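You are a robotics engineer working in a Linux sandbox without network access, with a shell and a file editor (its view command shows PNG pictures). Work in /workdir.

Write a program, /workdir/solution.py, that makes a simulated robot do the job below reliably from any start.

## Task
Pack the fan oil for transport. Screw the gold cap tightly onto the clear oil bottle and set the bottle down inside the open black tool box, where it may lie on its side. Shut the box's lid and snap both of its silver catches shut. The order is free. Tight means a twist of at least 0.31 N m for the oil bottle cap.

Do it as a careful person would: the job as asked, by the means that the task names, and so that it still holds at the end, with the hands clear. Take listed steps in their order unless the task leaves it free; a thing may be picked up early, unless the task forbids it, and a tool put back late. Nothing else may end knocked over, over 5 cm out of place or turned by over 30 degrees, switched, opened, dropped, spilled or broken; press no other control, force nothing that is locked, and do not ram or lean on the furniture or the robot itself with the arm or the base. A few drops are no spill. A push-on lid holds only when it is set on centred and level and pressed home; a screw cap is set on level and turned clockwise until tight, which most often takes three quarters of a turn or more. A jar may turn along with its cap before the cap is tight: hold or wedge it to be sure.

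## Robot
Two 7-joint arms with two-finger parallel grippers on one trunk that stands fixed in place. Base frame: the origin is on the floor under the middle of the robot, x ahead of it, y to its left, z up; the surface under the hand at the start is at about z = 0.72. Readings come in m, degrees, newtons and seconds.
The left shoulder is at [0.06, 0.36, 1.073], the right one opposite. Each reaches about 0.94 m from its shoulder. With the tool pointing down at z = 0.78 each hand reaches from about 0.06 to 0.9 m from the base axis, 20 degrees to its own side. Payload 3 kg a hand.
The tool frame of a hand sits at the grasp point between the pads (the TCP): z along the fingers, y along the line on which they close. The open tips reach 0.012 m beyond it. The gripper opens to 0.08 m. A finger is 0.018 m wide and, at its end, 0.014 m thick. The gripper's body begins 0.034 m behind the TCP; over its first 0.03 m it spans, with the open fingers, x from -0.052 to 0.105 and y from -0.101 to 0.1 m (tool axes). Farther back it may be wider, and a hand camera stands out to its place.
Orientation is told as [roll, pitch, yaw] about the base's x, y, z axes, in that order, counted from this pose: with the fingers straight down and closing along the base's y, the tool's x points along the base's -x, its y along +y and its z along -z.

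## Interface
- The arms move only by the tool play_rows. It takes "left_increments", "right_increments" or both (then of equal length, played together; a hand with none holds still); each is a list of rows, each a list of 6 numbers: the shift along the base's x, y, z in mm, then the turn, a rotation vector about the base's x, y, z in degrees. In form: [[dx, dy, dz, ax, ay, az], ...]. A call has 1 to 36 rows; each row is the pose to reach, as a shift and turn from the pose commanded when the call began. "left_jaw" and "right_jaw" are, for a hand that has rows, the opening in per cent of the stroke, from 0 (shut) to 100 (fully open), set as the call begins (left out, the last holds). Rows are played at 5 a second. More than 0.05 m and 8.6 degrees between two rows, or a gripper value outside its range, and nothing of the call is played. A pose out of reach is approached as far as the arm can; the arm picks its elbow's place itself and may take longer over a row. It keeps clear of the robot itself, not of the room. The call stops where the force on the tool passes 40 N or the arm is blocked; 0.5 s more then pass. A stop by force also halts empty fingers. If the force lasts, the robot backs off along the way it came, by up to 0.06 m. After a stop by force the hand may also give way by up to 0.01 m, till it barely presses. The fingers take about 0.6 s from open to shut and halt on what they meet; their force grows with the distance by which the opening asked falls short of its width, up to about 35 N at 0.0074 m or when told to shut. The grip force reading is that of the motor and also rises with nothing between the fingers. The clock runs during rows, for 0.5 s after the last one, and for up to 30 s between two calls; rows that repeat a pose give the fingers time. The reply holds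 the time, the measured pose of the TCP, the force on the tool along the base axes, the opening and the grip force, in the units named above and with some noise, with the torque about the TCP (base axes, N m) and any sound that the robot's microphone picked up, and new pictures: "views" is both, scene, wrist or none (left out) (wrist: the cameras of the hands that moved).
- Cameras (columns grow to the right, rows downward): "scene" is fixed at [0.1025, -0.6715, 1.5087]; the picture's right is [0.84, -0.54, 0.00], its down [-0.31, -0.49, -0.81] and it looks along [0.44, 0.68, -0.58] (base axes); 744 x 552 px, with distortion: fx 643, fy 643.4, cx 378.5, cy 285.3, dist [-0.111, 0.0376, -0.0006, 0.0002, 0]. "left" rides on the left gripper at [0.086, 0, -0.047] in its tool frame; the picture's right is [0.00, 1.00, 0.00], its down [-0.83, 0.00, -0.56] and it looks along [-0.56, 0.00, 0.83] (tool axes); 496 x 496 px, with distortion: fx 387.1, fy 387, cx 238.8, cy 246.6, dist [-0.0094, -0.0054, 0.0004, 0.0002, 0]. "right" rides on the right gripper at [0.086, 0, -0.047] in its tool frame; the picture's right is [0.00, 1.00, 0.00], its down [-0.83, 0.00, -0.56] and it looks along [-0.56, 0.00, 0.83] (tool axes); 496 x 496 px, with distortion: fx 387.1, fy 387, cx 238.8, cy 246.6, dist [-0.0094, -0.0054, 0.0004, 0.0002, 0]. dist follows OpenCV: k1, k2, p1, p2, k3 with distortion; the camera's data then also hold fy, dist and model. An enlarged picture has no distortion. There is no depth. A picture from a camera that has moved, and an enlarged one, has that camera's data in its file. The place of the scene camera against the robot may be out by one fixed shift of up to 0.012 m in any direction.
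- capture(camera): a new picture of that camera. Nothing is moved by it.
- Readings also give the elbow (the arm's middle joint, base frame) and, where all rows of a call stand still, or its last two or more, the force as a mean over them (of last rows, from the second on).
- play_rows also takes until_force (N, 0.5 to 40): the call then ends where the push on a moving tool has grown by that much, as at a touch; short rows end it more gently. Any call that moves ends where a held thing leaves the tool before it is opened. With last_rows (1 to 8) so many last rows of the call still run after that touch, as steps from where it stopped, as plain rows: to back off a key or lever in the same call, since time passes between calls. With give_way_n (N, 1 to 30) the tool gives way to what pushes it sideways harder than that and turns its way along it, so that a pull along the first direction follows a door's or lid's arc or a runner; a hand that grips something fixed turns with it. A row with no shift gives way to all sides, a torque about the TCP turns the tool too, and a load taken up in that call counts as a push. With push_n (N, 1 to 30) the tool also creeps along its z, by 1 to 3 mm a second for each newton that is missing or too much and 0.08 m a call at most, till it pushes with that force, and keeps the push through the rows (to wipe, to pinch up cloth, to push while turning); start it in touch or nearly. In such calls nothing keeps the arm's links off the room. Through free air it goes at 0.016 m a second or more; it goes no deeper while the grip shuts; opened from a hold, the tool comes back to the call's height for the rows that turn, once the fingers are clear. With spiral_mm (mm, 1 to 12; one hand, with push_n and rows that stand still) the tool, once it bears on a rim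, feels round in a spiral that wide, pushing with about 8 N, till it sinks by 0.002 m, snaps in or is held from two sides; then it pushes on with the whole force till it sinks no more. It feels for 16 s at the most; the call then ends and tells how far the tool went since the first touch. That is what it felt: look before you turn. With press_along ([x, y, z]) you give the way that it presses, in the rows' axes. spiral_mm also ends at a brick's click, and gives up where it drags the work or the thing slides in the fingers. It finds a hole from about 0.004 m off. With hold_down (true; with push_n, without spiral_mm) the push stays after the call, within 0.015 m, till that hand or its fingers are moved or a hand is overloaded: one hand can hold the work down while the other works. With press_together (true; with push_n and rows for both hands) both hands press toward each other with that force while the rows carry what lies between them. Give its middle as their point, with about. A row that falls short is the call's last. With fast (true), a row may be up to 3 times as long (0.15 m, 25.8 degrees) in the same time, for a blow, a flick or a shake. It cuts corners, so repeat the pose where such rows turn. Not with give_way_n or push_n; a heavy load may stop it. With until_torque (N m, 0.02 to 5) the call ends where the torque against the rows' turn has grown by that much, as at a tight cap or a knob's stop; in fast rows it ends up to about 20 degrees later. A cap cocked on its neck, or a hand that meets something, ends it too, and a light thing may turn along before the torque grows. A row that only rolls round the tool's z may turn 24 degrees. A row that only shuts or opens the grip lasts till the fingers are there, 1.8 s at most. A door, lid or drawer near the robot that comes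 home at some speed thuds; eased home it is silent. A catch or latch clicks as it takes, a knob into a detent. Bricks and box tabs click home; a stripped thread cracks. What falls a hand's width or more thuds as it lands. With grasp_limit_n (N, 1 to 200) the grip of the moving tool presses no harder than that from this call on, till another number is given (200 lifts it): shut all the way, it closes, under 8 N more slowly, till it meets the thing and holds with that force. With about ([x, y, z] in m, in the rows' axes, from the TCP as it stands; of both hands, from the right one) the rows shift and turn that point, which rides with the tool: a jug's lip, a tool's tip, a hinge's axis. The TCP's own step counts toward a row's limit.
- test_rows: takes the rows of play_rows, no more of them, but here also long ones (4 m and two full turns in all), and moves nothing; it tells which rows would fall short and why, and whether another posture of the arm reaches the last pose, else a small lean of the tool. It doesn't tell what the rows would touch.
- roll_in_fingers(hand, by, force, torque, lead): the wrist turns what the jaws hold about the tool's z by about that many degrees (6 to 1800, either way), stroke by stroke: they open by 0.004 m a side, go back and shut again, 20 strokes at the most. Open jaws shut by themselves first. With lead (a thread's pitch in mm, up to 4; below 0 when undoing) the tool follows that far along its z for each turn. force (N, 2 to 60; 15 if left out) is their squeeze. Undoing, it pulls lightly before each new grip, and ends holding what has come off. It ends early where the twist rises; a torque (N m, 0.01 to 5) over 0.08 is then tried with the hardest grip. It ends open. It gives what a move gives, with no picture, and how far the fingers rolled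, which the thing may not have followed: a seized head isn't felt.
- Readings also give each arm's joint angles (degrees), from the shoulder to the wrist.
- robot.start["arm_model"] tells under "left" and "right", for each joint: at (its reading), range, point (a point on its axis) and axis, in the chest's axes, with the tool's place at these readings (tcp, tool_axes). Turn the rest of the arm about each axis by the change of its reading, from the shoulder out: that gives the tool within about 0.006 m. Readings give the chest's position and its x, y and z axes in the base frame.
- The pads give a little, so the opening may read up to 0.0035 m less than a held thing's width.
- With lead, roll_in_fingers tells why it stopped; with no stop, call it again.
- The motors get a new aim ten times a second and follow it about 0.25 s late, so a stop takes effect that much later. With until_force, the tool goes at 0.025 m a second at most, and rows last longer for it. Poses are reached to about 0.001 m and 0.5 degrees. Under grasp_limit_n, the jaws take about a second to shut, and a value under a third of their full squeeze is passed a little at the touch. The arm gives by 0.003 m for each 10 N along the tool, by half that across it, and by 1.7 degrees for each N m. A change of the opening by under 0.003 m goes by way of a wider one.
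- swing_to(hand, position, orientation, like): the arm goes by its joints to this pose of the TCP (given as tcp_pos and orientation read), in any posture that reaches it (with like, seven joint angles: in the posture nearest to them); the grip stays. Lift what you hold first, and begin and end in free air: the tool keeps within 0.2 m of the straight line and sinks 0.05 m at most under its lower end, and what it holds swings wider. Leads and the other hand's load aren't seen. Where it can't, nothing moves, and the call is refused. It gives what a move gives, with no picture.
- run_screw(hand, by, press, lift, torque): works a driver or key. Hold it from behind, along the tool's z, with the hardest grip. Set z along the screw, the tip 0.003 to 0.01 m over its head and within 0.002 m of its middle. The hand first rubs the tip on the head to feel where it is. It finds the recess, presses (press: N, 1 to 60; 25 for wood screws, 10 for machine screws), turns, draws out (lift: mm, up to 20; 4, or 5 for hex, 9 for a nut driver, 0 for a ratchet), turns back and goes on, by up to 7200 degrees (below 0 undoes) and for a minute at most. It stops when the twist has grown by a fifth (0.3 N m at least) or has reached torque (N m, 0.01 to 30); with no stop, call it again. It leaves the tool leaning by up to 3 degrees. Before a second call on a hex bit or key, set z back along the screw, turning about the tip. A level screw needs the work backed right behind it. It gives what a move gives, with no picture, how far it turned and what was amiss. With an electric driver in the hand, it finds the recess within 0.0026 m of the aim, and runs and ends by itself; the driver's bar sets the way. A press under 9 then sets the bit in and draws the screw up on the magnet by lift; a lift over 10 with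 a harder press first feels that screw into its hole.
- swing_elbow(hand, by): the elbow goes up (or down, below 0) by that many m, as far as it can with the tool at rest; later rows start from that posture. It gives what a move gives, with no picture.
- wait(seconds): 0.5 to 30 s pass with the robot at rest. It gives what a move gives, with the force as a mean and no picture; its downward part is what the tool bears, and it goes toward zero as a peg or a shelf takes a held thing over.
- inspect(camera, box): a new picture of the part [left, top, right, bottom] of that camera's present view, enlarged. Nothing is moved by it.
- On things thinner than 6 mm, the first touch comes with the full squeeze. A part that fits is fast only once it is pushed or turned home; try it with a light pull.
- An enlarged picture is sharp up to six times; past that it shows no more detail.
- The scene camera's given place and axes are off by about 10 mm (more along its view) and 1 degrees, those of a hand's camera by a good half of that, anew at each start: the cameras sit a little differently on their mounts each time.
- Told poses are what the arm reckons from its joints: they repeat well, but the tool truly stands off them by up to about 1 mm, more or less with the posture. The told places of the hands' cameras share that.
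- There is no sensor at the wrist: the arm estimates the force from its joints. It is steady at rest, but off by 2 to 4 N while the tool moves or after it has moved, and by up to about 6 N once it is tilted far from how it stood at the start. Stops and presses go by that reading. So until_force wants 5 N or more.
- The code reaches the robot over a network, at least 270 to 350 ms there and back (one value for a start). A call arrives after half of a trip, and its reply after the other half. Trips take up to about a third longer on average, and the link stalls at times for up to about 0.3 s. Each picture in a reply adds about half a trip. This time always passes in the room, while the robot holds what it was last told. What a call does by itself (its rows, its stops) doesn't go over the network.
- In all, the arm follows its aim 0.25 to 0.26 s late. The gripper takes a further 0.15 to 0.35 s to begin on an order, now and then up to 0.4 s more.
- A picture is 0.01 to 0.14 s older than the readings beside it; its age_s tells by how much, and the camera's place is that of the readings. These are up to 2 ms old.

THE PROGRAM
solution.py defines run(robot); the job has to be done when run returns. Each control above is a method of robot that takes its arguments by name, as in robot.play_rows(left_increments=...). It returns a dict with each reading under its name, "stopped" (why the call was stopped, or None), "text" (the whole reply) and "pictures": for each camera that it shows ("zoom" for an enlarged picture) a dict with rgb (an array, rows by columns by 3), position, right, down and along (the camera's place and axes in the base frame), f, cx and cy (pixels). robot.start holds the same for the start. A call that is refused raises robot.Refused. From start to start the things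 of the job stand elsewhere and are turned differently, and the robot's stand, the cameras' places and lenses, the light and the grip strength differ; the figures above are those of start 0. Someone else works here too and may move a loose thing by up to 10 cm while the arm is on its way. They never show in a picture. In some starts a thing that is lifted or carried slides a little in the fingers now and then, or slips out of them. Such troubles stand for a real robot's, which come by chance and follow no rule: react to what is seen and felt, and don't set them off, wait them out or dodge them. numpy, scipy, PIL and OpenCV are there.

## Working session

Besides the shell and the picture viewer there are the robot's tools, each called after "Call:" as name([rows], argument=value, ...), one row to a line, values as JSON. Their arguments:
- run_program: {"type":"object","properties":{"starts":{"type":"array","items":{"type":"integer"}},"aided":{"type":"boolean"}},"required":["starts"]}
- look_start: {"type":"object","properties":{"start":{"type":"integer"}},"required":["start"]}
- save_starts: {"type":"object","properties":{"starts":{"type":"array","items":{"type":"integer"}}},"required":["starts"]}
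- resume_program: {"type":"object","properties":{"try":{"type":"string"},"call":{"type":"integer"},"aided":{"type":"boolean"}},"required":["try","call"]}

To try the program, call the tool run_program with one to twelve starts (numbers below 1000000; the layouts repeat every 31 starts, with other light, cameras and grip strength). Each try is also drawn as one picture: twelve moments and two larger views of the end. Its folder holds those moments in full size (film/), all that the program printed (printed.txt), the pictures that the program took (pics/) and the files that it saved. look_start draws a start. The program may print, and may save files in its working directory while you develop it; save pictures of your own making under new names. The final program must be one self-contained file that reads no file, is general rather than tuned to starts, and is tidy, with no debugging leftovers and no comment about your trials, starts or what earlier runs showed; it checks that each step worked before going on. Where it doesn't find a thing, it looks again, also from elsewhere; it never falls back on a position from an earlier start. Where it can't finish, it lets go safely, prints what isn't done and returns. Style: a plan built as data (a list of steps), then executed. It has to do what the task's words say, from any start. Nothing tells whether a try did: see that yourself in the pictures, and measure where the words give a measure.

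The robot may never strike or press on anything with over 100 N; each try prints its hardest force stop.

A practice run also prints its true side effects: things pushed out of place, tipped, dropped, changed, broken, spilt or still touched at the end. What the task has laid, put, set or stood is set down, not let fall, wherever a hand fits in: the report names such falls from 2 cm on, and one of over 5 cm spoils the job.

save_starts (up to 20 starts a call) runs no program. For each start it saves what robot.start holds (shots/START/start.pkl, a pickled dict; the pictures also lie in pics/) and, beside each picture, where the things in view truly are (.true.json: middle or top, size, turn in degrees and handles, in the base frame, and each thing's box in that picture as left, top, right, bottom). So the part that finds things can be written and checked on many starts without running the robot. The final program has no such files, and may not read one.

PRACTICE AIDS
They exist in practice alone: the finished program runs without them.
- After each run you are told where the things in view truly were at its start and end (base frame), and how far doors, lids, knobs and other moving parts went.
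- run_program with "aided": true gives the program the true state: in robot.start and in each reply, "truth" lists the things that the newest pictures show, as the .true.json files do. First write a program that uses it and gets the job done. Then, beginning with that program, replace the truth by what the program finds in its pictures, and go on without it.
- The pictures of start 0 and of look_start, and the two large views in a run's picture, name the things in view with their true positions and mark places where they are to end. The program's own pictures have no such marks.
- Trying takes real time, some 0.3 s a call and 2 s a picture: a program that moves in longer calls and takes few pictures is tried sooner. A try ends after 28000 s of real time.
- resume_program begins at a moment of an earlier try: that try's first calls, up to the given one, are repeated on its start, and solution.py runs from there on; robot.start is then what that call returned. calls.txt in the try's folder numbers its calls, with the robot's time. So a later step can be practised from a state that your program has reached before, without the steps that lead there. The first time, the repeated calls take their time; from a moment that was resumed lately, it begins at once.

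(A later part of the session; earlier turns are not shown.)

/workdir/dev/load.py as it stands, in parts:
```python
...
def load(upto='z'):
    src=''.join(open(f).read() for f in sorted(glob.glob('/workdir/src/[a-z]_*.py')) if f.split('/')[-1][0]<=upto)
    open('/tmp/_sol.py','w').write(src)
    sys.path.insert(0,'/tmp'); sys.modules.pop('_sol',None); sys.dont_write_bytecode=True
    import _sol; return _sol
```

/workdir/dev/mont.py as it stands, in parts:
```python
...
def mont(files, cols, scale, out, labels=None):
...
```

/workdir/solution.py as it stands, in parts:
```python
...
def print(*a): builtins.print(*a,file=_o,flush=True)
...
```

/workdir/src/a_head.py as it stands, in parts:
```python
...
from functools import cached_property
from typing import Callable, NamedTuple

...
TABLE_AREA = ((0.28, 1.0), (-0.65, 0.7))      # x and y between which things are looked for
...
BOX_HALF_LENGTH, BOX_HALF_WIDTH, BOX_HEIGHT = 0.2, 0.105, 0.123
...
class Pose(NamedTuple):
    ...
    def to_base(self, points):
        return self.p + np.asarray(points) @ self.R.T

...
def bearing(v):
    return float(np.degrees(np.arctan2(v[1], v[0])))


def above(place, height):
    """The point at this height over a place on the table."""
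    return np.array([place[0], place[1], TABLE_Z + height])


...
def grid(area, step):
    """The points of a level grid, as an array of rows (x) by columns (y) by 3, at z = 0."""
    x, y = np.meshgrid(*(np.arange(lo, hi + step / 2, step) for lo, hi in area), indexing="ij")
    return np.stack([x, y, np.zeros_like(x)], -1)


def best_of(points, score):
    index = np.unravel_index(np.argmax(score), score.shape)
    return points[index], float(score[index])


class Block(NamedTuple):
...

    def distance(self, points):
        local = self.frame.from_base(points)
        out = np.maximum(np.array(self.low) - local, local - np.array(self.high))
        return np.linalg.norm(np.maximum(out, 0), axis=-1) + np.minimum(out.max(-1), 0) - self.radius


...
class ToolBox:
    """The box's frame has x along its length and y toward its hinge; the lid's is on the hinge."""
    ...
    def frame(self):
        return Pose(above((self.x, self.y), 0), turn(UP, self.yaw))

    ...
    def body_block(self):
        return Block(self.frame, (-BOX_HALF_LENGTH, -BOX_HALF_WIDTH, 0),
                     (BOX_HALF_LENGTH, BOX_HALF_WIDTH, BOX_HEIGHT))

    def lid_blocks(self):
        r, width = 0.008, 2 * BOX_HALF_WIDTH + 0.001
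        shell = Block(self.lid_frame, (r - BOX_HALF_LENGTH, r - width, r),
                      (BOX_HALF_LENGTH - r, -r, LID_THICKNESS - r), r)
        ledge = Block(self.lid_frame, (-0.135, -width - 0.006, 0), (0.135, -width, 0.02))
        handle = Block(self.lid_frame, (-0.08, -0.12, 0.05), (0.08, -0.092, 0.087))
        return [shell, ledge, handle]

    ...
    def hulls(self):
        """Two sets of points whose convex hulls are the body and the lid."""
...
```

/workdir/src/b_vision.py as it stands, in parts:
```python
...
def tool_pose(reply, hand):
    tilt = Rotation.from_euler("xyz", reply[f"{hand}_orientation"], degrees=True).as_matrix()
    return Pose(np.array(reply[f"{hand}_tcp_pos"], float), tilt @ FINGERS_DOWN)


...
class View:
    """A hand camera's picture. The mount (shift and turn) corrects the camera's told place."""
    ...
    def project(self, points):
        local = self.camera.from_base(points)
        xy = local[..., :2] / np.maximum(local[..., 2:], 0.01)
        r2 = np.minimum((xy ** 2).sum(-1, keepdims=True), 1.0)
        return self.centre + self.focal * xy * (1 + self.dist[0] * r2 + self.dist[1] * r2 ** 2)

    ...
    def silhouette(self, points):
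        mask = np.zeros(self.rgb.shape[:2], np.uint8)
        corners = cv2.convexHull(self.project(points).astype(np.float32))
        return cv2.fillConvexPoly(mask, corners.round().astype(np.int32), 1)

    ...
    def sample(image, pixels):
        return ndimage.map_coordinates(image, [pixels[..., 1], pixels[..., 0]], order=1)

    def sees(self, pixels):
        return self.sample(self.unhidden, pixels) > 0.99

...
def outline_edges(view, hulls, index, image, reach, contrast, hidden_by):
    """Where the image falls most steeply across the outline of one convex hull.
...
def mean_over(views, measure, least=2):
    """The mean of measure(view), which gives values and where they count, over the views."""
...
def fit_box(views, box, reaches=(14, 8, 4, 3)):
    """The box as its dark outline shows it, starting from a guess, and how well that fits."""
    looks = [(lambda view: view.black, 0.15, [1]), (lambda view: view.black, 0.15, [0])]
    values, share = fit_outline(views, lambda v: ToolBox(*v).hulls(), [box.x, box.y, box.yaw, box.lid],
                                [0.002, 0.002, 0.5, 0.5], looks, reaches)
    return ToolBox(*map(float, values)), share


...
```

```bash
cd /workdir && cat src/b_vision.py && cat dev/load.py dev/t_vis.py dev/mont.py
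```

```text
# ---------------------------------------------------------------- pictures

def tool_pose(reply, hand):
    tilt = Rotation.from_euler("xyz", reply[f"{hand}_orientation"], degrees=True).as_matrix()
    return Pose(np.array(reply[f"{hand}_tcp_pos"], float), tilt @ FINGERS_DOWN)


def ramp(value, zero, one):
    return np.clip((value - zero) / (one - zero), 0, 1)


class View:
    """A hand camera's picture. The mount (shift and turn) corrects the camera's told place."""

    def __init__(self, picture, tool, width, mount):
        self.picture, self.tool, self.width = picture, tool, width
        self.rgb = picture["rgb"]
        self.told = Pose(np.array(picture["position"], float),
                         np.array([picture["right"], picture["down"], picture["along"]]).T)
        self.camera = self.mounted(mount)
        self.focal = np.array([picture["f"], picture.get("fy", picture["f"])])
        self.centre = np.array([picture["cx"], picture["cy"]])
        self.dist = np.array(picture.get("dist", np.zeros(5)), float)

    def mounted(self, mount):
        return Pose(self.told.to_base(mount[:3]),
                    self.told.R @ Rotation.from_rotvec(mount[3:]).as_matrix())

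    def remounted(self, mount):
        return View(self.picture, self.tool, self.width, mount)

    def project(self, points):
        local = self.camera.from_base(points)
        xy = local[..., :2] / np.maximum(local[..., 2:], 0.01)
        r2 = np.minimum((xy ** 2).sum(-1, keepdims=True), 1.0)
        return self.centre + self.focal * xy * (1 + self.dist[0] * r2 + self.dist[1] * r2 ** 2)

    def rays(self, pixels):
        """Directions, in the camera's axes, in which these pixels look."""
        xy = (np.asarray(pixels, float).reshape(-1, 1, 2) - self.centre) / self.focal
        xy = cv2.undistortPoints(xy, np.eye(3), self.dist).reshape(-1, 2)
        return unit(np.c_[xy, np.ones(len(xy))])

    def silhouette(self, points):
        mask = np.zeros(self.rgb.shape[:2], np.uint8)
        corners = cv2.convexHull(self.project(points).astype(np.float32))
        return cv2.fillConvexPoly(mask, corners.round().astype(np.int32), 1)

    @staticmethod
    def sample(image, pixels):
        return ndimage.map_coordinates(image, [pixels[..., 1], pixels[..., 0]], order=1)

    def sees(self, pixels):
        return self.sample(self.unhidden, pixels) > 0.99

    @cached_property
    def unhidden(self):
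        """One where the hand's own fingers don't hide the room."""
        half = self.width / 2
        finger = np.array([[x, half + y, z] for x in (-0.011, 0.011) for y, z in (
            (-0.002, 0.014), (0.017, 0.014), (-0.002, -0.034), (0.034, -0.034), (0.03, -0.015))])
        hidden = sum(self.silhouette(self.tool.to_base(finger * [1, side, 1])) for side in (-1, 1))
        return (hidden == 0).astype(np.float32)

    @cached_property
    def tones(self):
        """Brightness, red over blue and red over green, as logarithms, less those of the table."""
        red, green, blue = cv2.split(np.log(cv2.GaussianBlur(self.rgb.astype(np.float32), (0, 0), 0.7) + 8))
        tones = np.stack([(red + green) / 2, red - blue, red - green])
        seen = tones[:, ::4, ::4][:, self.unhidden[::4, ::4] > 0]
        warmth = seen[1] + seen[2]
        wood = seen[:, np.abs(warmth - np.percentile(warmth, 85)) < 0.06]
        return tones - np.median(wood, axis=1)[:, None, None]

    @cached_property
    def black(self):
        return ramp(self.tones[0], -0.1, -0.6) * ramp(self.tones[1], -0.14, -0.3)

    @cached_property
    def gold(self):
        return ramp(self.tones[1], 0.1, 0.5)

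    @cached_property
    def pale(self):
        return -self.tones[1]

    @cached_property
    def blue(self):
        return self.tones[0] + self.tones[2] / 2 - self.tones[1]


def calibrate(views):
    """The mount that makes features matched between the views of one hand's camera agree."""
    sift = cv2.SIFT_create(2500, contrastThreshold=0.012, edgeThreshold=12, enable_precise_upscale=True)
    features = []
    for view in views:
        grey = (255 * (cv2.cvtColor(view.rgb, cv2.COLOR_RGB2GRAY) / 255) ** 0.7).astype(np.uint8)
        mask = cv2.erode(view.unhidden.astype(np.uint8), np.ones((61, 61), np.uint8))
        points, codes = sift.detectAndCompute(grey, mask)
        if len(points) > 10:
            features.append((view, view.rays([point.pt for point in points]),
                             np.sqrt(codes / codes.sum(1, keepdims=True))))

    def miss(mount, view_a, rays_a, view_b, rays_b):
        a, b = view_a.mounted(mount), view_b.mounted(mount)
        base, rays_a, rays_b = unit(b.p - a.p), rays_a @ a.R.T, rays_b @ b.R.T
        across_a, across_b = np.cross(base, rays_a), np.cross(base, rays_b)
        spread = np.sqrt((across_a ** 2).sum(-1) + (across_b ** 2).sum(-1))
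        return np.einsum("...i,...i", across_a, rays_b) / spread * view_a.focal[0]

    mount, matches = np.zeros(6), []
    for (view_a, rays_a, codes_a), (view_b, rays_b, codes_b) in itertools.combinations(features, 2):
        if np.linalg.norm(view_a.told.p - view_b.told.p) < 0.04:
            continue
        unlike = np.sqrt(np.maximum(2 - 2 * codes_a @ codes_b.T, 0))
        unlike[np.abs(miss(mount, view_a, rays_a[:, None], view_b, rays_b[None])) > 16] = 2
        best, two = unlike.argmin(1), np.partition(unlike, 1, axis=1)
        good = ((two[:, 0] < np.minimum(0.75 * two[:, 1], 0.42))
                & (unlike.argmin(0)[best] == np.arange(len(best))))
        matches.append((view_a, rays_a[good], view_b, rays_b[best[good]]))

    def misses(m):
        return np.concatenate([miss(m, *match) for match in matches] + [m[:3] * 60, m[3:] * 30])

    for scale in (4, 1.2, 0.4):
        mount = least_squares(misses, mount, loss="cauchy", f_scale=scale, x_scale=0.01).x
    return mount, int((np.abs(misses(mount)) < 0.8).sum())


def outline_edges(view, hulls, index, image, reach, contrast, hidden_by):
    """Where the image falls most steeply across the outline of one convex hull.

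    Gives the outline's points as weights on the hull's points, their outward normals, the edges
    found near them, and the number of points that were looked at.
    """
    corners = view.project(hulls[index])
    order = cv2.convexHull(corners.astype(np.float32), returnPoints=False).ravel()
    sides = corners[np.roll(order, -1)] - corners[order]
    lengths = np.linalg.norm(sides, axis=1)
    ends = np.cumsum(lengths)
    along = np.linspace(0, ends[-1], int(np.clip(ends[-1] / 4, 24, 240)), endpoint=False)
    side = np.searchsorted(ends, along, side="right")
    rest = (ends[side] - along) / lengths[side]
    weights = np.zeros((len(along), len(corners)))
    weights[np.arange(len(along)), order[side]] = rest
    weights[np.arange(len(along)), np.roll(order, -1)[side]] = 1 - rest
    points = weights @ hulls[index]
    pixels, normals = view.project(points), unit(sides[side][:, ::-1] * [1, -1])
    offsets = np.arange(-reach - 1, reach + 1.1, 0.25)
    lines = pixels[:, None] + offsets[:, None] * normals[:, None]
    looked = view.sees(lines).all(1) & (view.camera.from_base(points)[:, 2] > 0.04)
    for other in hidden_by:
        looked &= view.sample(view.silhouette(hulls[other]).astype(np.float32), lines).max(1) == 0
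    profile = view.sample(image, lines)
    fall = profile[:, :-8] - profile[:, 8:]
    steepest = np.argmax(fall * (1 - 0.3 * (offsets[4:-4] / reach) ** 2), axis=1)
    found = looked & (fall[np.arange(len(fall)), steepest] > contrast)
    edges = pixels + offsets[4:-4][steepest, None] * normals
    return weights[found], normals[found], edges[found], int(looked.sum())


def fit_outline(views, shape, values, scales, looks, reaches):
    """Adjusts values until the hulls that shape(values) gives lie on edges in the views.

    looks holds, for each hull, the view's image in which it is bright, the least contrast of an
    edge and the hulls that may hide it. Also gives the share of the outline that lies on edges.
    """
    values, scales, share = np.array(values, float), np.array(scales, float), 0.0
    for reach in reaches:
        hulls, found, looked = shape(values), [], 0
        for view, (index, (image, contrast, hidden_by)) in itertools.product(views, enumerate(looks)):
            *edges, count = outline_edges(view, hulls, index, image(view), reach, contrast, hidden_by)
            found.append((view, index, *edges))
            looked += count
        if sum(len(item[2]) for item in found) < 12:
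            return values, 0.0

        def misses(change):
            moved = shape(values + change * scales)
            return np.concatenate([((view.project(weights @ moved[index]) - edges) * normals).sum(1)
                                   for view, index, weights, normals, edges in found])

        fit = least_squares(lambda change: np.r_[misses(change), 0.05 * change], np.zeros(len(values)),
                            loss="cauchy", f_scale=max(reach / 5, 0.6), diff_step=None, max_nfev=25)
        share = float((np.abs(misses(fit.x)) < 1.5).sum() / looked)
        values = values + fit.x * scales
    return values, share


def mean_over(views, measure, least=2):
    """The mean of measure(view), which gives values and where they count, over the views."""
    total, count = 0.0, 0.0
    for view in views:
        value, counts = measure(view)
        total, count = total + value * counts, count + counts
    return total / np.maximum(count, min(least, len(views)))


def behind_box(view, points, box):
    """Which points the box hides from this view."""
    hidden = np.zeros(points.shape[:-1], bool)
    for block in (box.body_block(), box.lid_blocks()[0]):
        eye = block.frame.from_base(view.camera.p)
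        way = block.frame.from_base(points) - eye + 1e-9
        cuts = np.stack([(np.array(block.low) - block.radius - eye) / way,
                         (np.array(block.high) + block.radius - eye) / way])
        enter, leave = cuts.min(0).max(-1), cuts.max(0).min(-1)
        hidden |= (enter < leave) & (enter > 0) & (enter < 1)
    return hidden


# ---------------------------------------------------------------- finding things

def fit_box(views, box, reaches=(14, 8, 4, 3)):
    """The box as its dark outline shows it, starting from a guess, and how well that fits."""
    looks = [(lambda view: view.black, 0.15, [1]), (lambda view: view.black, 0.15, [0])]
    values, share = fit_outline(views, lambda v: ToolBox(*v).hulls(), [box.x, box.y, box.yaw, box.lid],
                                [0.002, 0.002, 0.5, 0.5], looks, reaches)
    return ToolBox(*map(float, values)), share


def find_box(views, lid=LID_OPEN):
    """Slides and turns the box's shape through the space that all the views show as black."""
    step, heights = 0.01, (0.01, 0.06, 0.11, 0.16, 0.22, 0.29)
    places, near = grid(((0.1, 1.2), TABLE_AREA[1]), step), grid(((-0.34, 0.34),) * 2, step)

    def not_black(view, height):
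        pixels = view.project(places + above((0, 0), height))
        soft = cv2.blur(cv2.morphologyEx(view.black, cv2.MORPH_CLOSE, np.ones((9, 9))), (5, 5))
        return 1 - view.sample(soft, pixels), view.sees(pixels)

    layers = []
    for height in heights:
        seen = [not_black(view, height) for view in views]
        count = sum(counts for _, counts in seen)
        light = sum(value * counts for value, counts in seen) / np.maximum(count, 1)
        layers.append(((1 - 2 * ramp(light, 0.15, 0.65)) * np.minimum(count / 2, 1)).astype(np.float32))
    guesses = []
    for yaw in range(0, 360, 6):
        model, score = ToolBox(0, 0, yaw, lid), 0.0
        for height, layer in zip(heights, layers):
            points = near + above((0, 0), height)
            gap = np.minimum(model.body_block().distance(points), model.lid_blocks()[0].distance(points))
            weights = np.where(gap < 0, 1.0, np.where(gap < 0.04, -0.5, 0.0)).astype(np.float32)
            score = score + cv2.filter2D(layer, -1, weights, borderType=cv2.BORDER_CONSTANT)
        place, value = best_of(places, score)
        guesses.append((value, ToolBox(place[0], place[1], yaw, lid)))
    guesses.sort(key=lambda guess: -guess[0])
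    return max((fit_box(views, guess) for _, guess in guesses[:2]), key=lambda fit: fit[1])


def find_bottle(views, box):
    """The place where all the views show an upright column paler than both its sides."""
    places = grid(TABLE_AREA, 0.005)

    def column(view):
        pale = cv2.GaussianBlur(view.pale, (0, 0), 1.0)
        sideways = unit(np.cross(places - view.camera.p, UP))
        values, counts = 0.0, 0.0
        for height in (0.03, 0.05, 0.065, 0.08, 0.095):
            middle = places + above((0, 0), height)
            pixels = [view.project(middle + sideways * d) for d in (-0.027, -0.013, 0.013, 0.027)]
            left, in_left, in_right, right = (view.sample(pale, p) for p in pixels)
            counts_here = view.sees(pixels[0]) & view.sees(pixels[3]) & ~behind_box(view, middle, box)
            step = np.minimum(in_left, in_right) - np.maximum(left, right)
            values, counts = values + ramp(step, 0, 0.1) * counts_here, counts + counts_here
        return values / np.maximum(counts, 1), counts / 5

    score = mean_over(views, column, least=3)
    return best_of(places, score * (box.body_block().distance(places + above((0, 0), 0.05)) > 0.015))


def find_gold(views, box, height):
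    """The place where all the views show a gold spot of the cap's size at this height."""
    points = grid(TABLE_AREA, 0.004) + above((0, 0), height)

    def spot(view):
        gold = cv2.GaussianBlur(view.gold, (0, 0), 1.0)
        ring = revolved(((1, 0),), 8) @ view.camera.R.T
        inside = np.mean([view.sample(gold, view.project(points + 0.007 * d)) for d in ring], axis=0)
        around = np.mean([view.sample(gold, view.project(points + 0.026 * d)) for d in ring], axis=0)
        return inside - 2 * around, view.sees(view.project(points)) & ~behind_box(view, points, box)

    return best_of(points, mean_over(views, spot, least=3))


CAP_POINTS = revolved(((CAP_RADIUS, -CAP_HEIGHT / 2), (CAP_RADIUS, CAP_HEIGHT / 2 - 0.001),
                       (CAP_RADIUS - 0.001, CAP_HEIGHT / 2)))
BODY_POINTS = revolved(BOTTLE_PROFILE)
RING_POINTS = revolved(((RING_RADIUS, RING_HEIGHT - 0.001), (RING_RADIUS, RING_HEIGHT + 0.001)))
CAP_LOOK = (lambda view: view.tones[1], 0.08, [])
RING_LOOK = (lambda view: view.tones[1], 0.04, [])
BODY_LOOK = (lambda view: view.blue, 0.05, [])


def fit_cap(views, middle, reaches=(10, 5, 3)):
    """The middle of an upright cap at a known height, and how well its outline fits."""
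    place, share = fit_outline(views, lambda v: [CAP_POINTS + [*v, middle[2]]], middle[:2],
                               [0.001] * 2, [CAP_LOOK], reaches)
    return np.array([*place, middle[2]]), share


def fit_open_bottle(views, place, reaches=(10, 5, 3)):
    """The place of the open bottle by its body and gold ring, and how well they fit."""
    place, share = fit_outline(views, lambda v: [BODY_POINTS + above(v, 0), RING_POINTS + above(v, 0)],
                               place[:2], [0.001] * 2, [BODY_LOOK, RING_LOOK], reaches)
    return above(place, 0), share


import glob,sys,types,pickle,time
import numpy as np, cv2
def load(upto='z'):
    src=''.join(open(f).read() for f in sorted(glob.glob('/workdir/src/[a-z]_*.py')) if f.split('/')[-1][0]<=upto)
    open('/tmp/_sol.py','w').write(src)
    sys.path.insert(0,'/tmp'); sys.modules.pop('_sol',None); sys.dont_write_bytecode=True
    import _sol; return _sol
from load import *; S=load('b'); from mont import mont
ims=[]; keep={}
for s in (2,5,12,19,22,24,25,27):
    log=pickle.load(open(f'../runs/009_start{s}/log.pkl','rb'))
    T={}
    for r in log:
        for t in r['truth']: T.setdefault(t['name'],{}).update(t)
    V={}; t0=time.time()
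    for h in S.HANDS:
        vs=[S.View(r['pictures'][h],S.tool_pose(r,h),r[h+'_width'],np.zeros(6)) for r in log if h in r['pictures']]
        m,n=S.calibrate(vs[:5]); V[h]=[v.remounted(m) for v in vs]; keep[s,h]=m
    views=V['left'][:5]+V['right']; t1=time.time()
    box,sh=S.find_box(views); t2=time.time()
    tb=T['tool box']; ax=np.array(T['left tool box catch']['pivot'])-T['right tool box catch']['pivot']
    b,sb=S.find_bottle(views,box); c,sc=S.find_gold(views,box,0.012); t3=time.time()
    e=lambda p,n:((np.array(p[:2])-T[n]['centre'][:2])*1000).round(1)
    b2,s2=S.fit_open_bottle(V['left'][6:7],b); c2,s3=S.fit_cap(V['left'][7:8],c)
    print(s,'box',((np.array([box.x,box.y])-tb['top'][:2])*1000).round(1),round((box.yaw-S.bearing(-ax)+180)%360-180,2),round(box.lid,1),round(sh,2),'bottle',e(b,'oil bottle'),round(sb,2),e(b2,'oil bottle'),round(s2,2),'cap',e(c,'oil bottle cap'),round(sc,2),e(c2,'oil bottle cap'),round(s3,2),np.round(np.diff([t0,t1,t2,t3]),1))
    if s in (22,24):
        for v in (V['right'][2],V['right'][4],V['left'][4]):
            im=v.rgb[:,:,::-1].copy()
            for hh in box.hulls(): cv2.polylines(im,[cv2.convexHull(v.project(hh).astype(np.float32)).round().astype(int)],True,(0,255,0),1)
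            ims+=[im,(np.dstack([v.black*v.unhidden,v.gold,S.ramp(v.pale,0,0.4)])*255).astype(np.uint8)]
mont(ims,6,0.6,'m1.png'); pickle.dump(keep,open('mounts.pkl','wb'))
import sys, cv2, numpy as np
def mont(files, cols, scale, out, labels=None):
    ims=[]
    for i,f in enumerate(files):
        im=cv2.imread(f) if isinstance(f,str) else f.copy()
        im=cv2.resize(im,None,fx=scale,fy=scale,interpolation=cv2.INTER_AREA if scale<1 else cv2.INTER_CUBIC)
        if labels: cv2.putText(im,str(labels[i]),(5,18),0,0.6,(0,255,255),2)
        ims.append(im)
    h=max(i.shape[0] for i in ims); w=max(i.shape[1] for i in ims)
    rows=(len(ims)+cols-1)//cols
    M=np.zeros((rows*h,cols*w,3),np.uint8)
    for i,im in enumerate(ims):
        r,c=divmod(i,cols); M[r*h:r*h+im.shape[0],c*w:c*w+im.shape[1]]=im
    cv2.imwrite(out,M)
```

```bash
cd /workdir && cat dev/xlib.py dev/kin0.py; cat solution.py
```

```text
import numpy as np, cv2, pickle, json, time
from scipy.spatial.transform import Rotation as Rot
R0=np.diag([-1.,1,-1])
def rot(axis,deg):
    a=np.array(axis,float); return Rot.from_rotvec(a/np.linalg.norm(a)*np.radians(deg)).as_matrix()
def rpy2R(o): return Rot.from_euler('xyz',o,degrees=True).as_matrix()@R0
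def R2rpy(R): return Rot.from_matrix(R@R0.T).as_euler('xyz',degrees=True).tolist()
def down(yaw,pitch=0): return rot([0,0,1],yaw)@rot([0,1,0],pitch)@R0
class X:
    def __init__(s,robot):
        s.r=robot; s.s=robot.start; s.n=0; s.shots=[]
    def pose(s,h): return np.array(s.s[h+'_tcp_pos']),rpy2R(s.s[h+'_orientation'])
    def call(s,name,**k):
        r=getattr(s.r,name)(**k)
        if 'left_tcp_pos' in r: s.s=r
        return r
    def rows(s,h,p,R,step=0.04,ang=8):
        p0,Ra=s.pose(h)
        if R is None: R=Ra
        d=np.array(p)-p0; rv=Rot.from_matrix(R@Ra.T).as_rotvec(degrees=True)
        n=int(min(36,max(1,np.ceil(np.linalg.norm(d)/step),np.ceil(np.linalg.norm(rv)/ang))))
        return [[*(d*1000*i/n).tolist(),*(rv*i/n).tolist()] for i in range(1,n+1)]
    def move(s,h,p,R=None,step=0.04,ang=8,jaw=None,v=True,**k):
        k[h+'_increments']=s.rows(h,p,R,step,ang)
        if jaw is not None: k[h+'_jaw']=jaw
        r=s.call('play_rows',**k)
        if v: s.show(h,r,'move '+str(np.round(p,4)))
        return r
    def rel(s,h,rows,jaw=None,**k):
        k[h+'_increments']=[list(map(float,x)) for x in rows]
        if jaw is not None: k[h+'_jaw']=jaw
        r=s.call('play_rows',**k); s.show(h,r,'rel'); return r
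    def jaw(s,h,j,**k): return s.rel(h,[[0]*6]*2,jaw=j,**k)
    def show(s,h,r,tag=''):
        extra=[l for l in r['text'].split('\n') if not l.startswith(('left_','right_','chest','time')) and 'joints allow' not in l]
        print(f"{h[0]} p={r[h+'_tcp_pos']} o={r[h+'_orientation']} F={r[h+'_ft_force']} w={r[h+'_width']} {[e[:90] for e in extra] or ''}",[(k,r[k]) for k in r if 'sound' in k or 'heard' in k] or '')
    def snap(s,cam,box=None):
        r=s.call('capture',camera=cam) if box is None else s.call('inspect',camera=cam,box=box)
        s.shots.append((cam,r,{k:v for k,v in s.s.items() if k!='pictures'}))
        return r
    def save(s): pickle.dump(s.shots,open('shots.pkl','wb'))
    def truth(s,r=None):
        T={}
        t=(r or s.s).get('truth')
        if isinstance(t,dict): t=t.get('things',t)
        for x in t or []: T.setdefault(x['name'],{}).update(x)
        return T
def tr(x,cam,names):
    T=x.truth(x.snap(cam))
    print('    ',' | '.join(n+' '+' '.join(str(T[n][k]) for k in ('centre','yaw','tilt','now') if k in T[n]) for n in names if n in T))
    return T
B=['oil bottle','oil bottle cap']; z=np.array([0,0,1.])
H=np.array([[0,0,-1],[1,0,0],[0,-1,0]],float).T
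import numpy as np
from scipy.spatial.transform import Rotation as Rot
def skew(a): return np.array([[0,-a[2],a[1]],[a[2],0,-a[0]],[-a[1],a[0],0]])
class Kin:
    def __init__(s,start,h):
        m=start['arm_model'][h]; c=np.array(start['chest position'])
        s.at=np.radians(m['at']); s.lim=np.radians(m['range'])
        s.pt=np.array(m['point'])+c; s.ax=np.array(m['axis']); s.ax/=np.linalg.norm(s.ax,axis=1)[:,None]
        s.tcp=np.array(m['tcp'])+c; s.R=np.array(m['tool_axes']).T
    def frames(s,q):
        R=np.eye(3); t=np.zeros(3); out=[]
        for i in range(7):
            K=skew(s.ax[i]); a=q[i]-s.at[i]; Ri=np.eye(3)+np.sin(a)*K+(1-np.cos(a))*K@K
            t=R@(s.pt[i]-Ri@s.pt[i])+t; R=R@Ri; out.append((R,t))
        return out
    def fk(s,q):
        R,t=s.frames(q)[-1]; return R@s.tcp+t,R@s.R
    def joints(s,q):
        F=s.frames(q); return np.array([R@s.pt[i]+t for i,(R,t) in enumerate(F)]),np.array([R@s.ax[i] for i,(R,t) in enumerate(F)])
    def ik(s,p,R,q,n=60):
        q=np.array(q,float)
        for _ in range(n):
            pp,RR=s.fk(q); P,A=s.joints(q)
            J=np.vstack([np.cross(A,pp-P).T,A.T*0.3]); e=np.r_[p-pp,0.3*Rot.from_matrix(R@RR.T).as_rotvec()]
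            dq=J.T@np.linalg.solve(J@J.T+1e-4*np.eye(6),e); dq*=min(1,0.2/max(1e-9,abs(dq).max()))
            q=np.clip(q+dq,s.lim[:,0],s.lim[:,1])
        return q,np.linalg.norm(e)
import numpy as np, cv2, pickle, json, time
_o=open("out.txt","w")
import builtins
def print(*a): builtins.print(*a,file=_o,flush=True)
from scipy.spatial.transform import Rotation as Rot
R0=np.diag([-1.,1,-1])
def rot(axis,deg):
    a=np.array(axis,float); return Rot.from_rotvec(a/np.linalg.norm(a)*np.radians(deg)).as_matrix()
def rpy2R(o): return Rot.from_euler('xyz',o,degrees=True).as_matrix()@R0
def R2rpy(R): return Rot.from_matrix(R@R0.T).as_euler('xyz',degrees=True).tolist()
def down(yaw,pitch=0): return rot([0,0,1],yaw)@rot([0,1,0],pitch)@R0
class X:
    def __init__(s,robot):
        s.r=robot; s.s=robot.start; s.n=0; s.shots=[]
    def pose(s,h): return np.array(s.s[h+'_tcp_pos']),rpy2R(s.s[h+'_orientation'])
    def call(s,name,**k):
        r=getattr(s.r,name)(**k)
        if 'left_tcp_pos' in r: s.s=r
        return r
    def rows(s,h,p,R,step=0.04,ang=8):
        p0,Ra=s.pose(h)
        if R is None: R=Ra
        d=np.array(p)-p0; rv=Rot.from_matrix(R@Ra.T).as_rotvec(degrees=True)
        n=int(min(36,max(1,np.ceil(np.linalg.norm(d)/step),np.ceil(np.linalg.norm(rv)/ang))))
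        return [[*(d*1000*i/n).tolist(),*(rv*i/n).tolist()] for i in range(1,n+1)]
    def move(s,h,p,R=None,step=0.04,ang=8,jaw=None,v=True,**k):
        k[h+'_increments']=s.rows(h,p,R,step,ang)
        if jaw is not None: k[h+'_jaw']=jaw
        r=s.call('play_rows',**k)
        if v: s.show(h,r,'move '+str(np.round(p,4)))
        return r
    def rel(s,h,rows,jaw=None,**k):
        k[h+'_increments']=[list(map(float,x)) for x in rows]
        if jaw is not None: k[h+'_jaw']=jaw
        r=s.call('play_rows',**k); s.show(h,r,'rel'); return r
    def jaw(s,h,j,**k): return s.rel(h,[[0]*6]*2,jaw=j,**k)
    def show(s,h,r,tag=''):
        extra=[l for l in r['text'].split('\n') if not l.startswith(('left_','right_','chest','time')) and 'joints allow' not in l]
        print(f"{h[0]} p={r[h+'_tcp_pos']} o={r[h+'_orientation']} F={r[h+'_ft_force']} w={r[h+'_width']} {[e[:90] for e in extra] or ''}",[(k,r[k]) for k in r if 'sound' in k or 'heard' in k] or '')
    def snap(s,cam,box=None):
        r=s.call('capture',camera=cam) if box is None else s.call('inspect',camera=cam,box=box)
        s.shots.append((cam,r,{k:v for k,v in s.s.items() if k!='pictures'}))
        return r
    def save(s): pickle.dump(s.shots,open('shots.pkl','wb'))
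    def truth(s,r=None):
        T={}
        t=(r or s.s).get('truth')
        if isinstance(t,dict): t=t.get('things',t)
        for x in t or []: T.setdefault(x['name'],{}).update(x)
        return T
def tr(x,cam,names):
    T=x.truth(x.snap(cam))
    print('    ',' | '.join(n+' '+' '.join(str(T[n][k]) for k in ('centre','yaw','tilt','now') if k in T[n]) for n in names if n in T))
    return T
B=['oil bottle','oil bottle cap']; z=np.array([0,0,1.])
H=np.array([[0,0,-1],[1,0,0],[0,-1,0]],float).T
def both(x,L,Rr,**k):
    a=x.rows('left',*L); b=x.rows('right',*Rr); n=max(len(a),len(b))
    f=lambda r:[(np.array(r[-1])*i/n).tolist() for i in range(1,n+1)]+[r[-1]]
    r=x.call('play_rows',left_increments=f(a),right_increments=f(b),**k); x.show('left',r); x.show('right',r); print(r['left_joint angles'],r['right_joint angles'],r['time']); return r
def run(robot):
    x=X(robot); log=[robot.start]
    V=[(0.50,0.23,-65,0),(0.56,0.0,0,28),(0.50,-0.20,60,0),(0.37,0,0,0)]
    for px,dy,yaw,pit in V:
        log.append(both(x,([px,0.19+dy,1.22],down(yaw,pit)),([px,-0.26+dy,1.27],down(yaw,pit)),views='wrist'))
    T={}
    for r in log: T.update(x.truth(r))
    b=np.array(T['oil bottle']['centre']); b[2]=0
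    r=x.move('left',b+[-0.02,0.12,1.1],down(-50,0),views='wrist'); log.append(r); T.update(x.truth(r))
    r=x.move('left',b+[-0.01,0.03,0.92],down(-70,0),views='wrist'); log.append(r); T.update(x.truth(r))
    if 'oil bottle cap' not in T:
        r=x.move('left',[0.5,0.22,0.95],down(0,0),views='wrist'); log.append(r); T.update(x.truth(r))
    if 'oil bottle cap' in T:
        c=np.array(T['oil bottle cap']['centre']); c[2]=0
        r=x.move('left',c+[0,0,0.89],down(0,0),views='wrist'); log.append(r); T.update(x.truth(r))
    pickle.dump(log,open('log.pkl','wb'))
```

```bash
cd /workdir/dev && cat > v1.py <<'E'
from load import *; S=load('b'); from mont import mont
keep=pickle.load(open('mounts.pkl','rb'))
ims=[]
for s in (2,22):
    log=pickle.load(open(f'../runs/009_start{s}/log.pkl','rb'))
    T={}
    for r in log:
        for t in r['truth']: T.setdefault(t['name'],{}).update(t)
    if s==2:
        for k,v in T.items(): print(k,v)
    V={h:[S.View(r['pictures'][h],S.tool_pose(r,h),r[h+'_width'],keep[s,h]) for r in log if h in r['pictures']] for h in S.HANDS}
    tb=T['tool box']; ax=np.array(T['left tool box catch']['pivot'])-T['right tool box catch']['pivot']
    box=S.ToolBox(*tb['top'][:2],S.bearing(-ax))
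    for v in V['right'][1:5]:
        im=v.rgb[:,:,::-1].copy()
        for hh in box.hulls(): cv2.polylines(im,[cv2.convexHull(v.project(hh).astype(np.float32)).round().astype(int)],True,(0,255,0),1)
        ims.append(im)
mont(ims,4,0.9,'m1.png')
E
python3 v1.py
```

```text
oil bottle {'name': 'oil bottle', 'centre': [0.585, 0.072, 0.786], 'size': [0.039, 0.039, 0.133], 'yaw': 58.0, 'tilt': 0, 'foot_top_z': [0.72, 0.853]}
tool box {'name': 'tool box', 'top': [0.483, -0.215, 0.724], 'size': [0.374, 0.182], 'yaw': 97.0, 'centre': [0.484, -0.215, 0.781], 'tilt': 0, 'foot_top_z': [0.72, 0.843]}
tool box lid {'name': 'tool box lid', 'centre': [0.31, -0.237, 0.938], 'handles': [[0.317, -0.236, 1.049]], 'moves': 'turns', 'axis': [0.13, -0.99, 0.0], 'pivot': [0.378, -0.228, 0.844], 'now': 105.0, 'shut_open': [0.0, 105.0]}
right tool box catch {'name': 'right tool box catch', 'centre': [0.596, -0.088, 0.828], 'handles': [[0.618, -0.085, 0.836]], 'moves': 'turns', 'axis': [-0.13, 0.99, 0.0], 'pivot': [0.576, -0.09, 0.823], 'now': 60.1, 'shut_open': [0.0, 100.0]}
left tool box catch {'name': 'left tool box catch', 'centre': [0.624, -0.31, 0.828], 'handles': [[0.646, -0.307, 0.836]], 'moves': 'turns', 'axis': [-0.13, 0.99, 0.0], 'pivot': [0.604, -0.313, 0.823], 'now': 60.1, 'shut_open': [0.0, 100.0]}
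oil bottle cap {'name': 'oil bottle cap', 'centre': [0.52, 0.27, 0.732], 'size': [0.025, 0.025, 0.024], 'yaw': -90.0, 'tilt': 0, 'foot_top_z': [0.72, 0.744]}
steel parts dish {'name': 'steel parts dish', 'centre': [0.73, 0.12, 0.733], 'size': [0.094, 0.092, 0.025], 'yaw': -90.0, 'tilt': 0, 'foot_top_z': [0.72, 0.745]}
spinner nut {'name': 'spinner nut', 'centre': [0.75, 0.22, 0.733], 'size': [0.041, 0.041, 0.027], 'yaw': -90.0, 'tilt': 0, 'foot_top_z': [0.72, 0.747]}
grease brush {'name': 'grease brush', 'centre': [0.684, 0.35, 0.724], 'size': [0.15, 0.008, 0.008], 'yaw': -90.0, 'tilt': 9, 'foot_top_z': [0.719, 0.728]}
guard nut {'name': 'guard nut', 'centre': [0.77, 0.31, 0.728], 'size': [0.069, 0.061, 0.016], 'yaw': -90.0, 'tilt': 0, 'foot_top_z': [0.72, 0.736]}
pliers {'name': 'pliers', 'centre': [0.51, -0.132, 0.732], 'size': [0.173, 0.04, 0.016], 'yaw': -83.0, 'tilt': 1, 'foot_top_z': [0.722, 0.741], 'handles': [[0.513, -0.091, 0.731]]}
spanner {'name': 'spanner', 'centre': [0.468, -0.136, 0.728], 'size': [0.174, 0.03, 0.009], 'yaw': -83.0, 'tilt': 1, 'foot_top_z': [0.722, 0.733], 'handles': [[0.467, -0.137, 0.728]]}
tape measure {'name': 'tape measure', 'centre': [0.418, -0.143, 0.757], 'size': [0.072, 0.032, 0.067], 'yaw': -83.0, 'tilt': 1, 'foot_top_z': [0.724, 0.791]}
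small oil cup {'name': 'small oil cup', 'centre': [0.72, 0.45, 0.734], 'size': [0.04, 0.039, 0.028], 'yaw': -90.0, 'tilt': 0, 'foot_top_z': [0.72, 0.748]}
rim ring clip {'name': 'rim ring clip', 'centre': [0.844, 0.484, 0.727], 'handles': [[0.829, 0.475, 0.727]], 'moves': 'turns', 'axis': [0.0, 0.0, -1.0], 'pivot': [0.857, 0.494, 0.727], 'now': 80.0, 'shut_open': [0.0, 80.0]}
```

View /workdir/dev/m1.png

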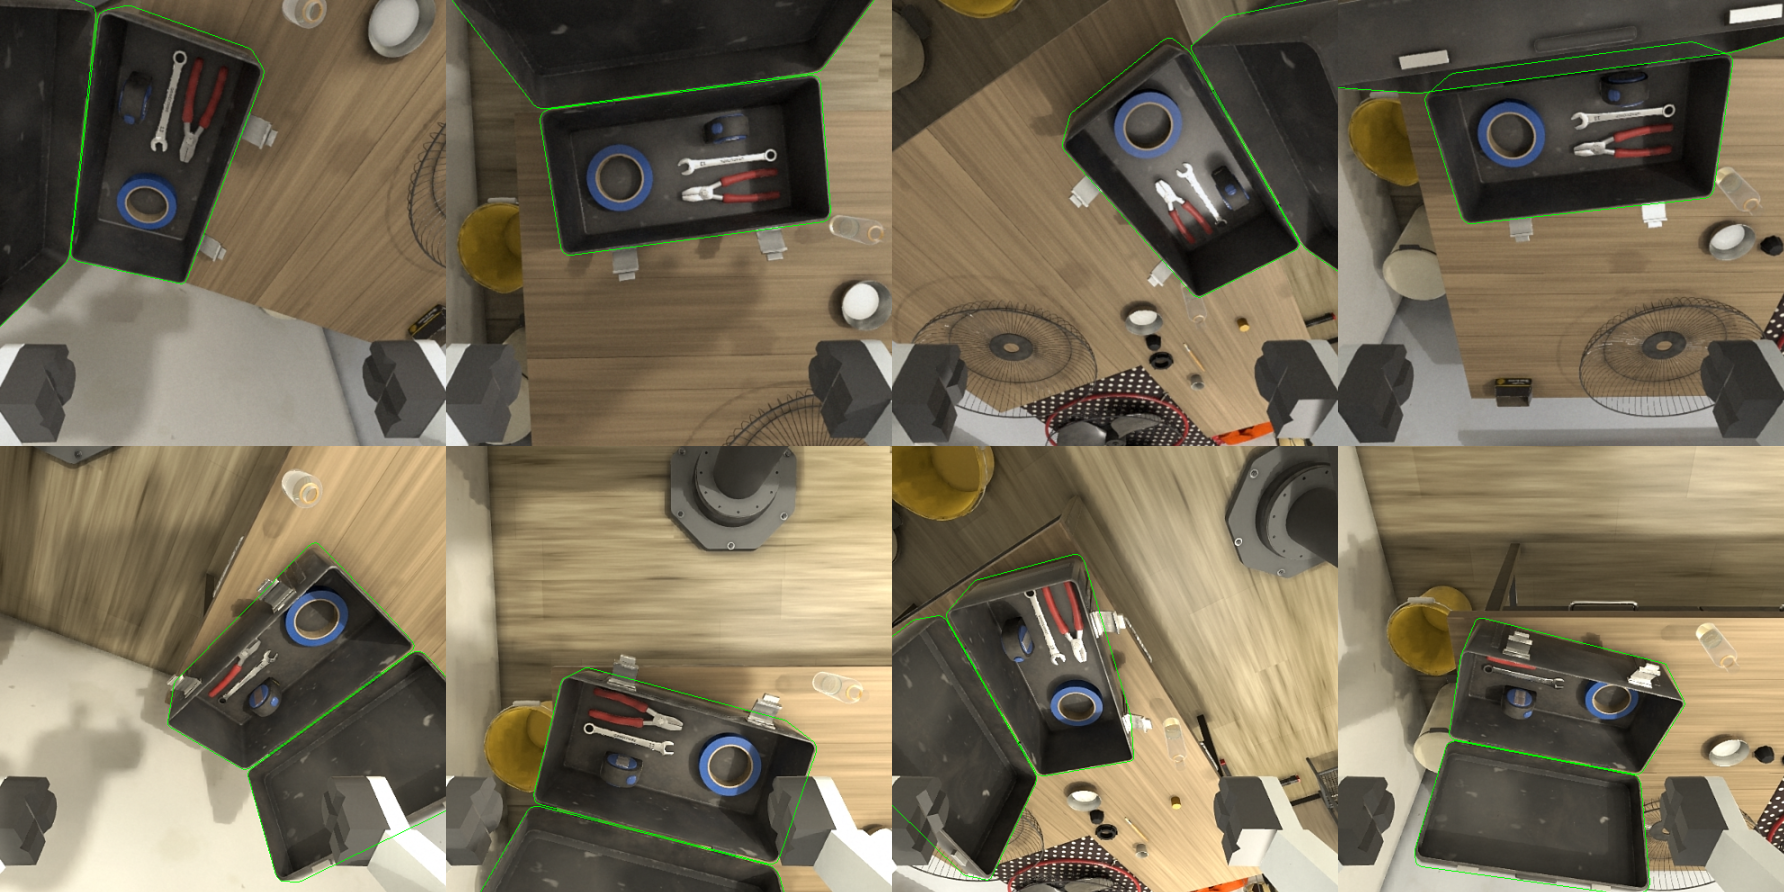

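```bash
cd /workdir && python3 - <<'E'
import re
s=open('src/b_vision.py').read()
a=s.index('def find_box'); b=s.index('def find_bottle')
s=s[:a]+'''def box_cover(views, box):
    """How much black the box's silhouette covers in the views, less what else it covers."""
    hulls = [block.corners() for block in (box.body_block(), box.lid_blocks()[0])]
    return sum(float((view.black_gain * view.silhouette(*hulls, shrink=4)).sum()) for view in views)


def find_box(views, lid):
    """Slides and turns the box's shape from the blackest place until it covers the most black."""
    points = grid(TABLE_AREA, 0.01) + above((0, 0), BOX_HEIGHT / 2)

    def black(view):
        pixels = view.project(points)
        return view.sample(view.black, pixels), view.sees(pixels)

    place, _ = best_of(points, cv2.blur(mean_over(views, black, least=len(views)), (21, 21)))

    def climbed(values, steps):
        best = (box_cover(views, ToolBox(*values, lid)), values)
        for step in steps:
            last = None
            while last is not best:
                last = best
                for move in np.vstack([np.eye(3), -np.eye(3)]) * [step, step, 300 * step]:
                    moved = tuple(best[1] + move)
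                    best = max(best, (box_cover(views, ToolBox(*moved, lid)), moved), key=itemgetter(0))
        return best

    rough = sorted(climbed((place[0], place[1], yaw), (0.04,)) for yaw in range(0, 360, 45))
    _, values = max(climbed(values, (0.02, 0.008)) for _, values in rough[-3:])
    return fit_box(views, ToolBox(*values, lid))


'''+s[b:]
s=s.replace('''    def silhouette(self, points):
        mask = np.zeros(self.rgb.shape[:2], np.uint8)
        corners = cv2.convexHull(self.project(points).astype(np.float32))
        return cv2.fillConvexPoly(mask, corners.round().astype(np.int32), 1)
''','''    def silhouette(self, *hulls, shrink=1):
        mask = np.zeros([size // shrink for size in self.rgb.shape[:2]], np.uint8)
        for points in hulls:
            corners = cv2.convexHull(self.project(points).astype(np.float32))
            cv2.fillConvexPoly(mask, ((corners + 0.5) // shrink).astype(np.int32), 1)
        return mask
''')
s=s.replace('''hidden = sum(self.silhouette(self.tool.to_base(finger * [1, side, 1])) for side in (-1, 1))''','''hidden = self.silhouette(*(self.tool.to_base(finger * [1, side, 1]) for side in (-1, 1)))''')
s=s.replace('''    @cached_property
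    def gold(self):''','''    @cached_property
    def black_gain(self):
        return cv2.resize((self.black - 0.35) * self.unhidden, None, fx=0.25, fy=0.25,
                          interpolation=cv2.INTER_AREA)

    @cached_property
    def gold(self):''')
open('src/b_vision.py','w').write(s)
s=open('src/a_head.py').read()
s=s.replace('''from typing import''','''from operator import itemgetter
from typing import''')
s=s.replace('''    def distance(self, points):
''','''    def corners(self):
        ends = zip(np.array(self.low) - self.radius, np.array(self.high) + self.radius)
        return self.frame.to_base(list(itertools.product(*ends)))

    def distance(self, points):
''')
open('src/a_head.py','w').write(s)
E
cd dev && sed -i 's/S.find_box(views)/S.find_box(views,105.)/' t_vis.py && python3 t_vis.py; python3 - <<'E'
import pickle,numpy as np,json,glob
st=pickle.load(open('/workdir/shots/0/start.pkl','rb'))
print(st['arm_model']['left'])
H={}
for f in glob.glob('/workdir/shots/*/pics/*.true.json'):
    t=json.load(open(f)); t=t.get('things',t) if isinstance(t,dict) else t
    for x in t:
        if 'foot_top_z' in x: H.setdefault(x['name'],[]).append(x['foot_top_z'][1])
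print({k:max(v) for k,v in H.items()})
E
```

```text
2 box [-3.1 -2.6] -0.05 104.2 0.57 bottle [ 0. -2.] 0.86 [1.8 2.3] 0.79 cap [ 0. -4.] 0.81 [1.3 1.8] 0.93 [3.  0.8 2.9]
5 box [ 9.7 -1.6] 0.02 102.9 0.26 bottle [-1. -3.] 0.85 [1.  2.6] 0.76 cap [ 2. -4.] 0.76 [1.6 1.5] 0.62 [2.  1.1 3.5]
12 box [ 3.1 -2.3] 0.07 102.3 0.4 bottle [0. 1.] 0.82 [1.  2.1] 0.82 cap [ 4. -2.] 0.75 [2.2 0.6] 0.88 [2.6 0.8 3.4]
19 box [-2.4 -3.6] -0.1 104.1 0.55 bottle [-1. -4.] 0.94 [0.9 0.9] 0.79 cap [ 0. -6.] 0.67 [ 1.3 -0.2] 0.93 [2.1 0.8 3.3]
22 box [ 21.8 -13. ] 0.91 97.9 0.25 bottle [-3. -1.] 0.9 [-0.5  1.9] 0.68 cap [-4. -6.] 0.94 [ 0.1 -0.6] 0.83 [2.5 1.  3.1]
24 box [6.2 0.6] -0.22 96.7 0.28 bottle [ 0. -1.] 0.95 [ 1.2 -0.3] 0.81 cap [-2. -2.] 0.89 [0.5 0.3] 0.85 [1.5 0.6 2.2]
25 box [25.4  3.7] -0.74 93.1 0.3 bottle [-2. -3.] 0.86 [-1.4  2. ] 0.78 cap [ 0. -4.] 0.86 [-1.  -0.1] 0.86 [2.4 0.9 3.3]
27 box [4.7 2.3] 0.13 100.9 0.35 bottle [ 0. -3.] 0.91 [-0.8 -1.8] 0.88 cap [-2. -6.] 0.86 [-2.5 -2.6] 0.84 [1.9 0.8 3.3]
{'at': [18.55, -11.52, 6.0, 110.26, 1.24, 81.26, 24.29], 'range': [[-164.0, 164.0], [-99.0, 99.0], [-164.0, 164.0], [6.0, 174.0], [-164.0, 164.0], [-33.0, 179.0], [-209.0, 119.0]], 'point': [[0.06, 0.36, 0.0], [0.06, 0.36, 0.0], [0.0002, 0.3801, 0.3096], [0.0736, 0.3463, 0.326], [0.4304, 0.1837, 0.3488], [0.4304, 0.1837, 0.3488], [0.5105, 0.1475, 0.2417]], 'axis': [[0.0, 0.0, -1.0], [0.3182, 0.948, 0.0], [0.1894, -0.0636, -0.9798], [0.4136, 0.9102, 0.0209], [-0.901, 0.4059, 0.153], [0.4107, 0.9118, -0.0005], [0.0011, 0.0001, 1.0]], 'slides': [False, False, False, False, False, False, False], 'tcp': [0.5104, 0.1475, 0.1417], 'tool_axes': [[-1.0, -0.0007, 0.0011], [-0.0007, 1.0, -0.0001], [-0.0011, -0.0001, -1.0]]}
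{'oil bottle': 0.853, 'tool box': 0.843, 'tape measure': 0.791}
```

```bash
cd /workdir/dev && cat > v1.py <<'E'
from load import *; S=load('b'); from mont import mont
keep=pickle.load(open('mounts.pkl','rb'))
ims=[]
for s in (25,22):
    log=pickle.load(open(f'../runs/009_start{s}/log.pkl','rb'))
    T={}
    for r in log:
        for t in r['truth']: T.setdefault(t['name'],{}).update(t)
    V={h:[S.View(r['pictures'][h],S.tool_pose(r,h),r[h+'_width'],keep[s,h]) for r in log if h in r['pictures']] for h in S.HANDS}
    tb=T['tool box']; ax=np.array(T['left tool box catch']['pivot'])-T['right tool box catch']['pivot']
    box=S.ToolBox(*tb['top'][:2],S.bearing(-ax))
    for v in (V['right'][1],V['right'][2],V['left'][3]):
        im=v.rgb[:,:,::-1].copy() if s==25 else (np.dstack([v.black]*3)*200).astype(np.uint8)
        H=box.hulls()
        for i,hh in enumerate(H):
            cv2.polylines(im,[cv2.convexHull(v.project(hh).astype(np.float32)).round().astype(int)],True,(0,255,0),1)
            w,n,e,c=S.outline_edges(v,H,i,v.black,14,0.15,[1-i])
            for p in e: cv2.circle(im,tuple(p.round().astype(int)),1,(0,0,255),-1)
        ims.append(im)
mont(ims,3,1.2,'m1.png')
E
python3 v1.py
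```

```text
(no output)
```

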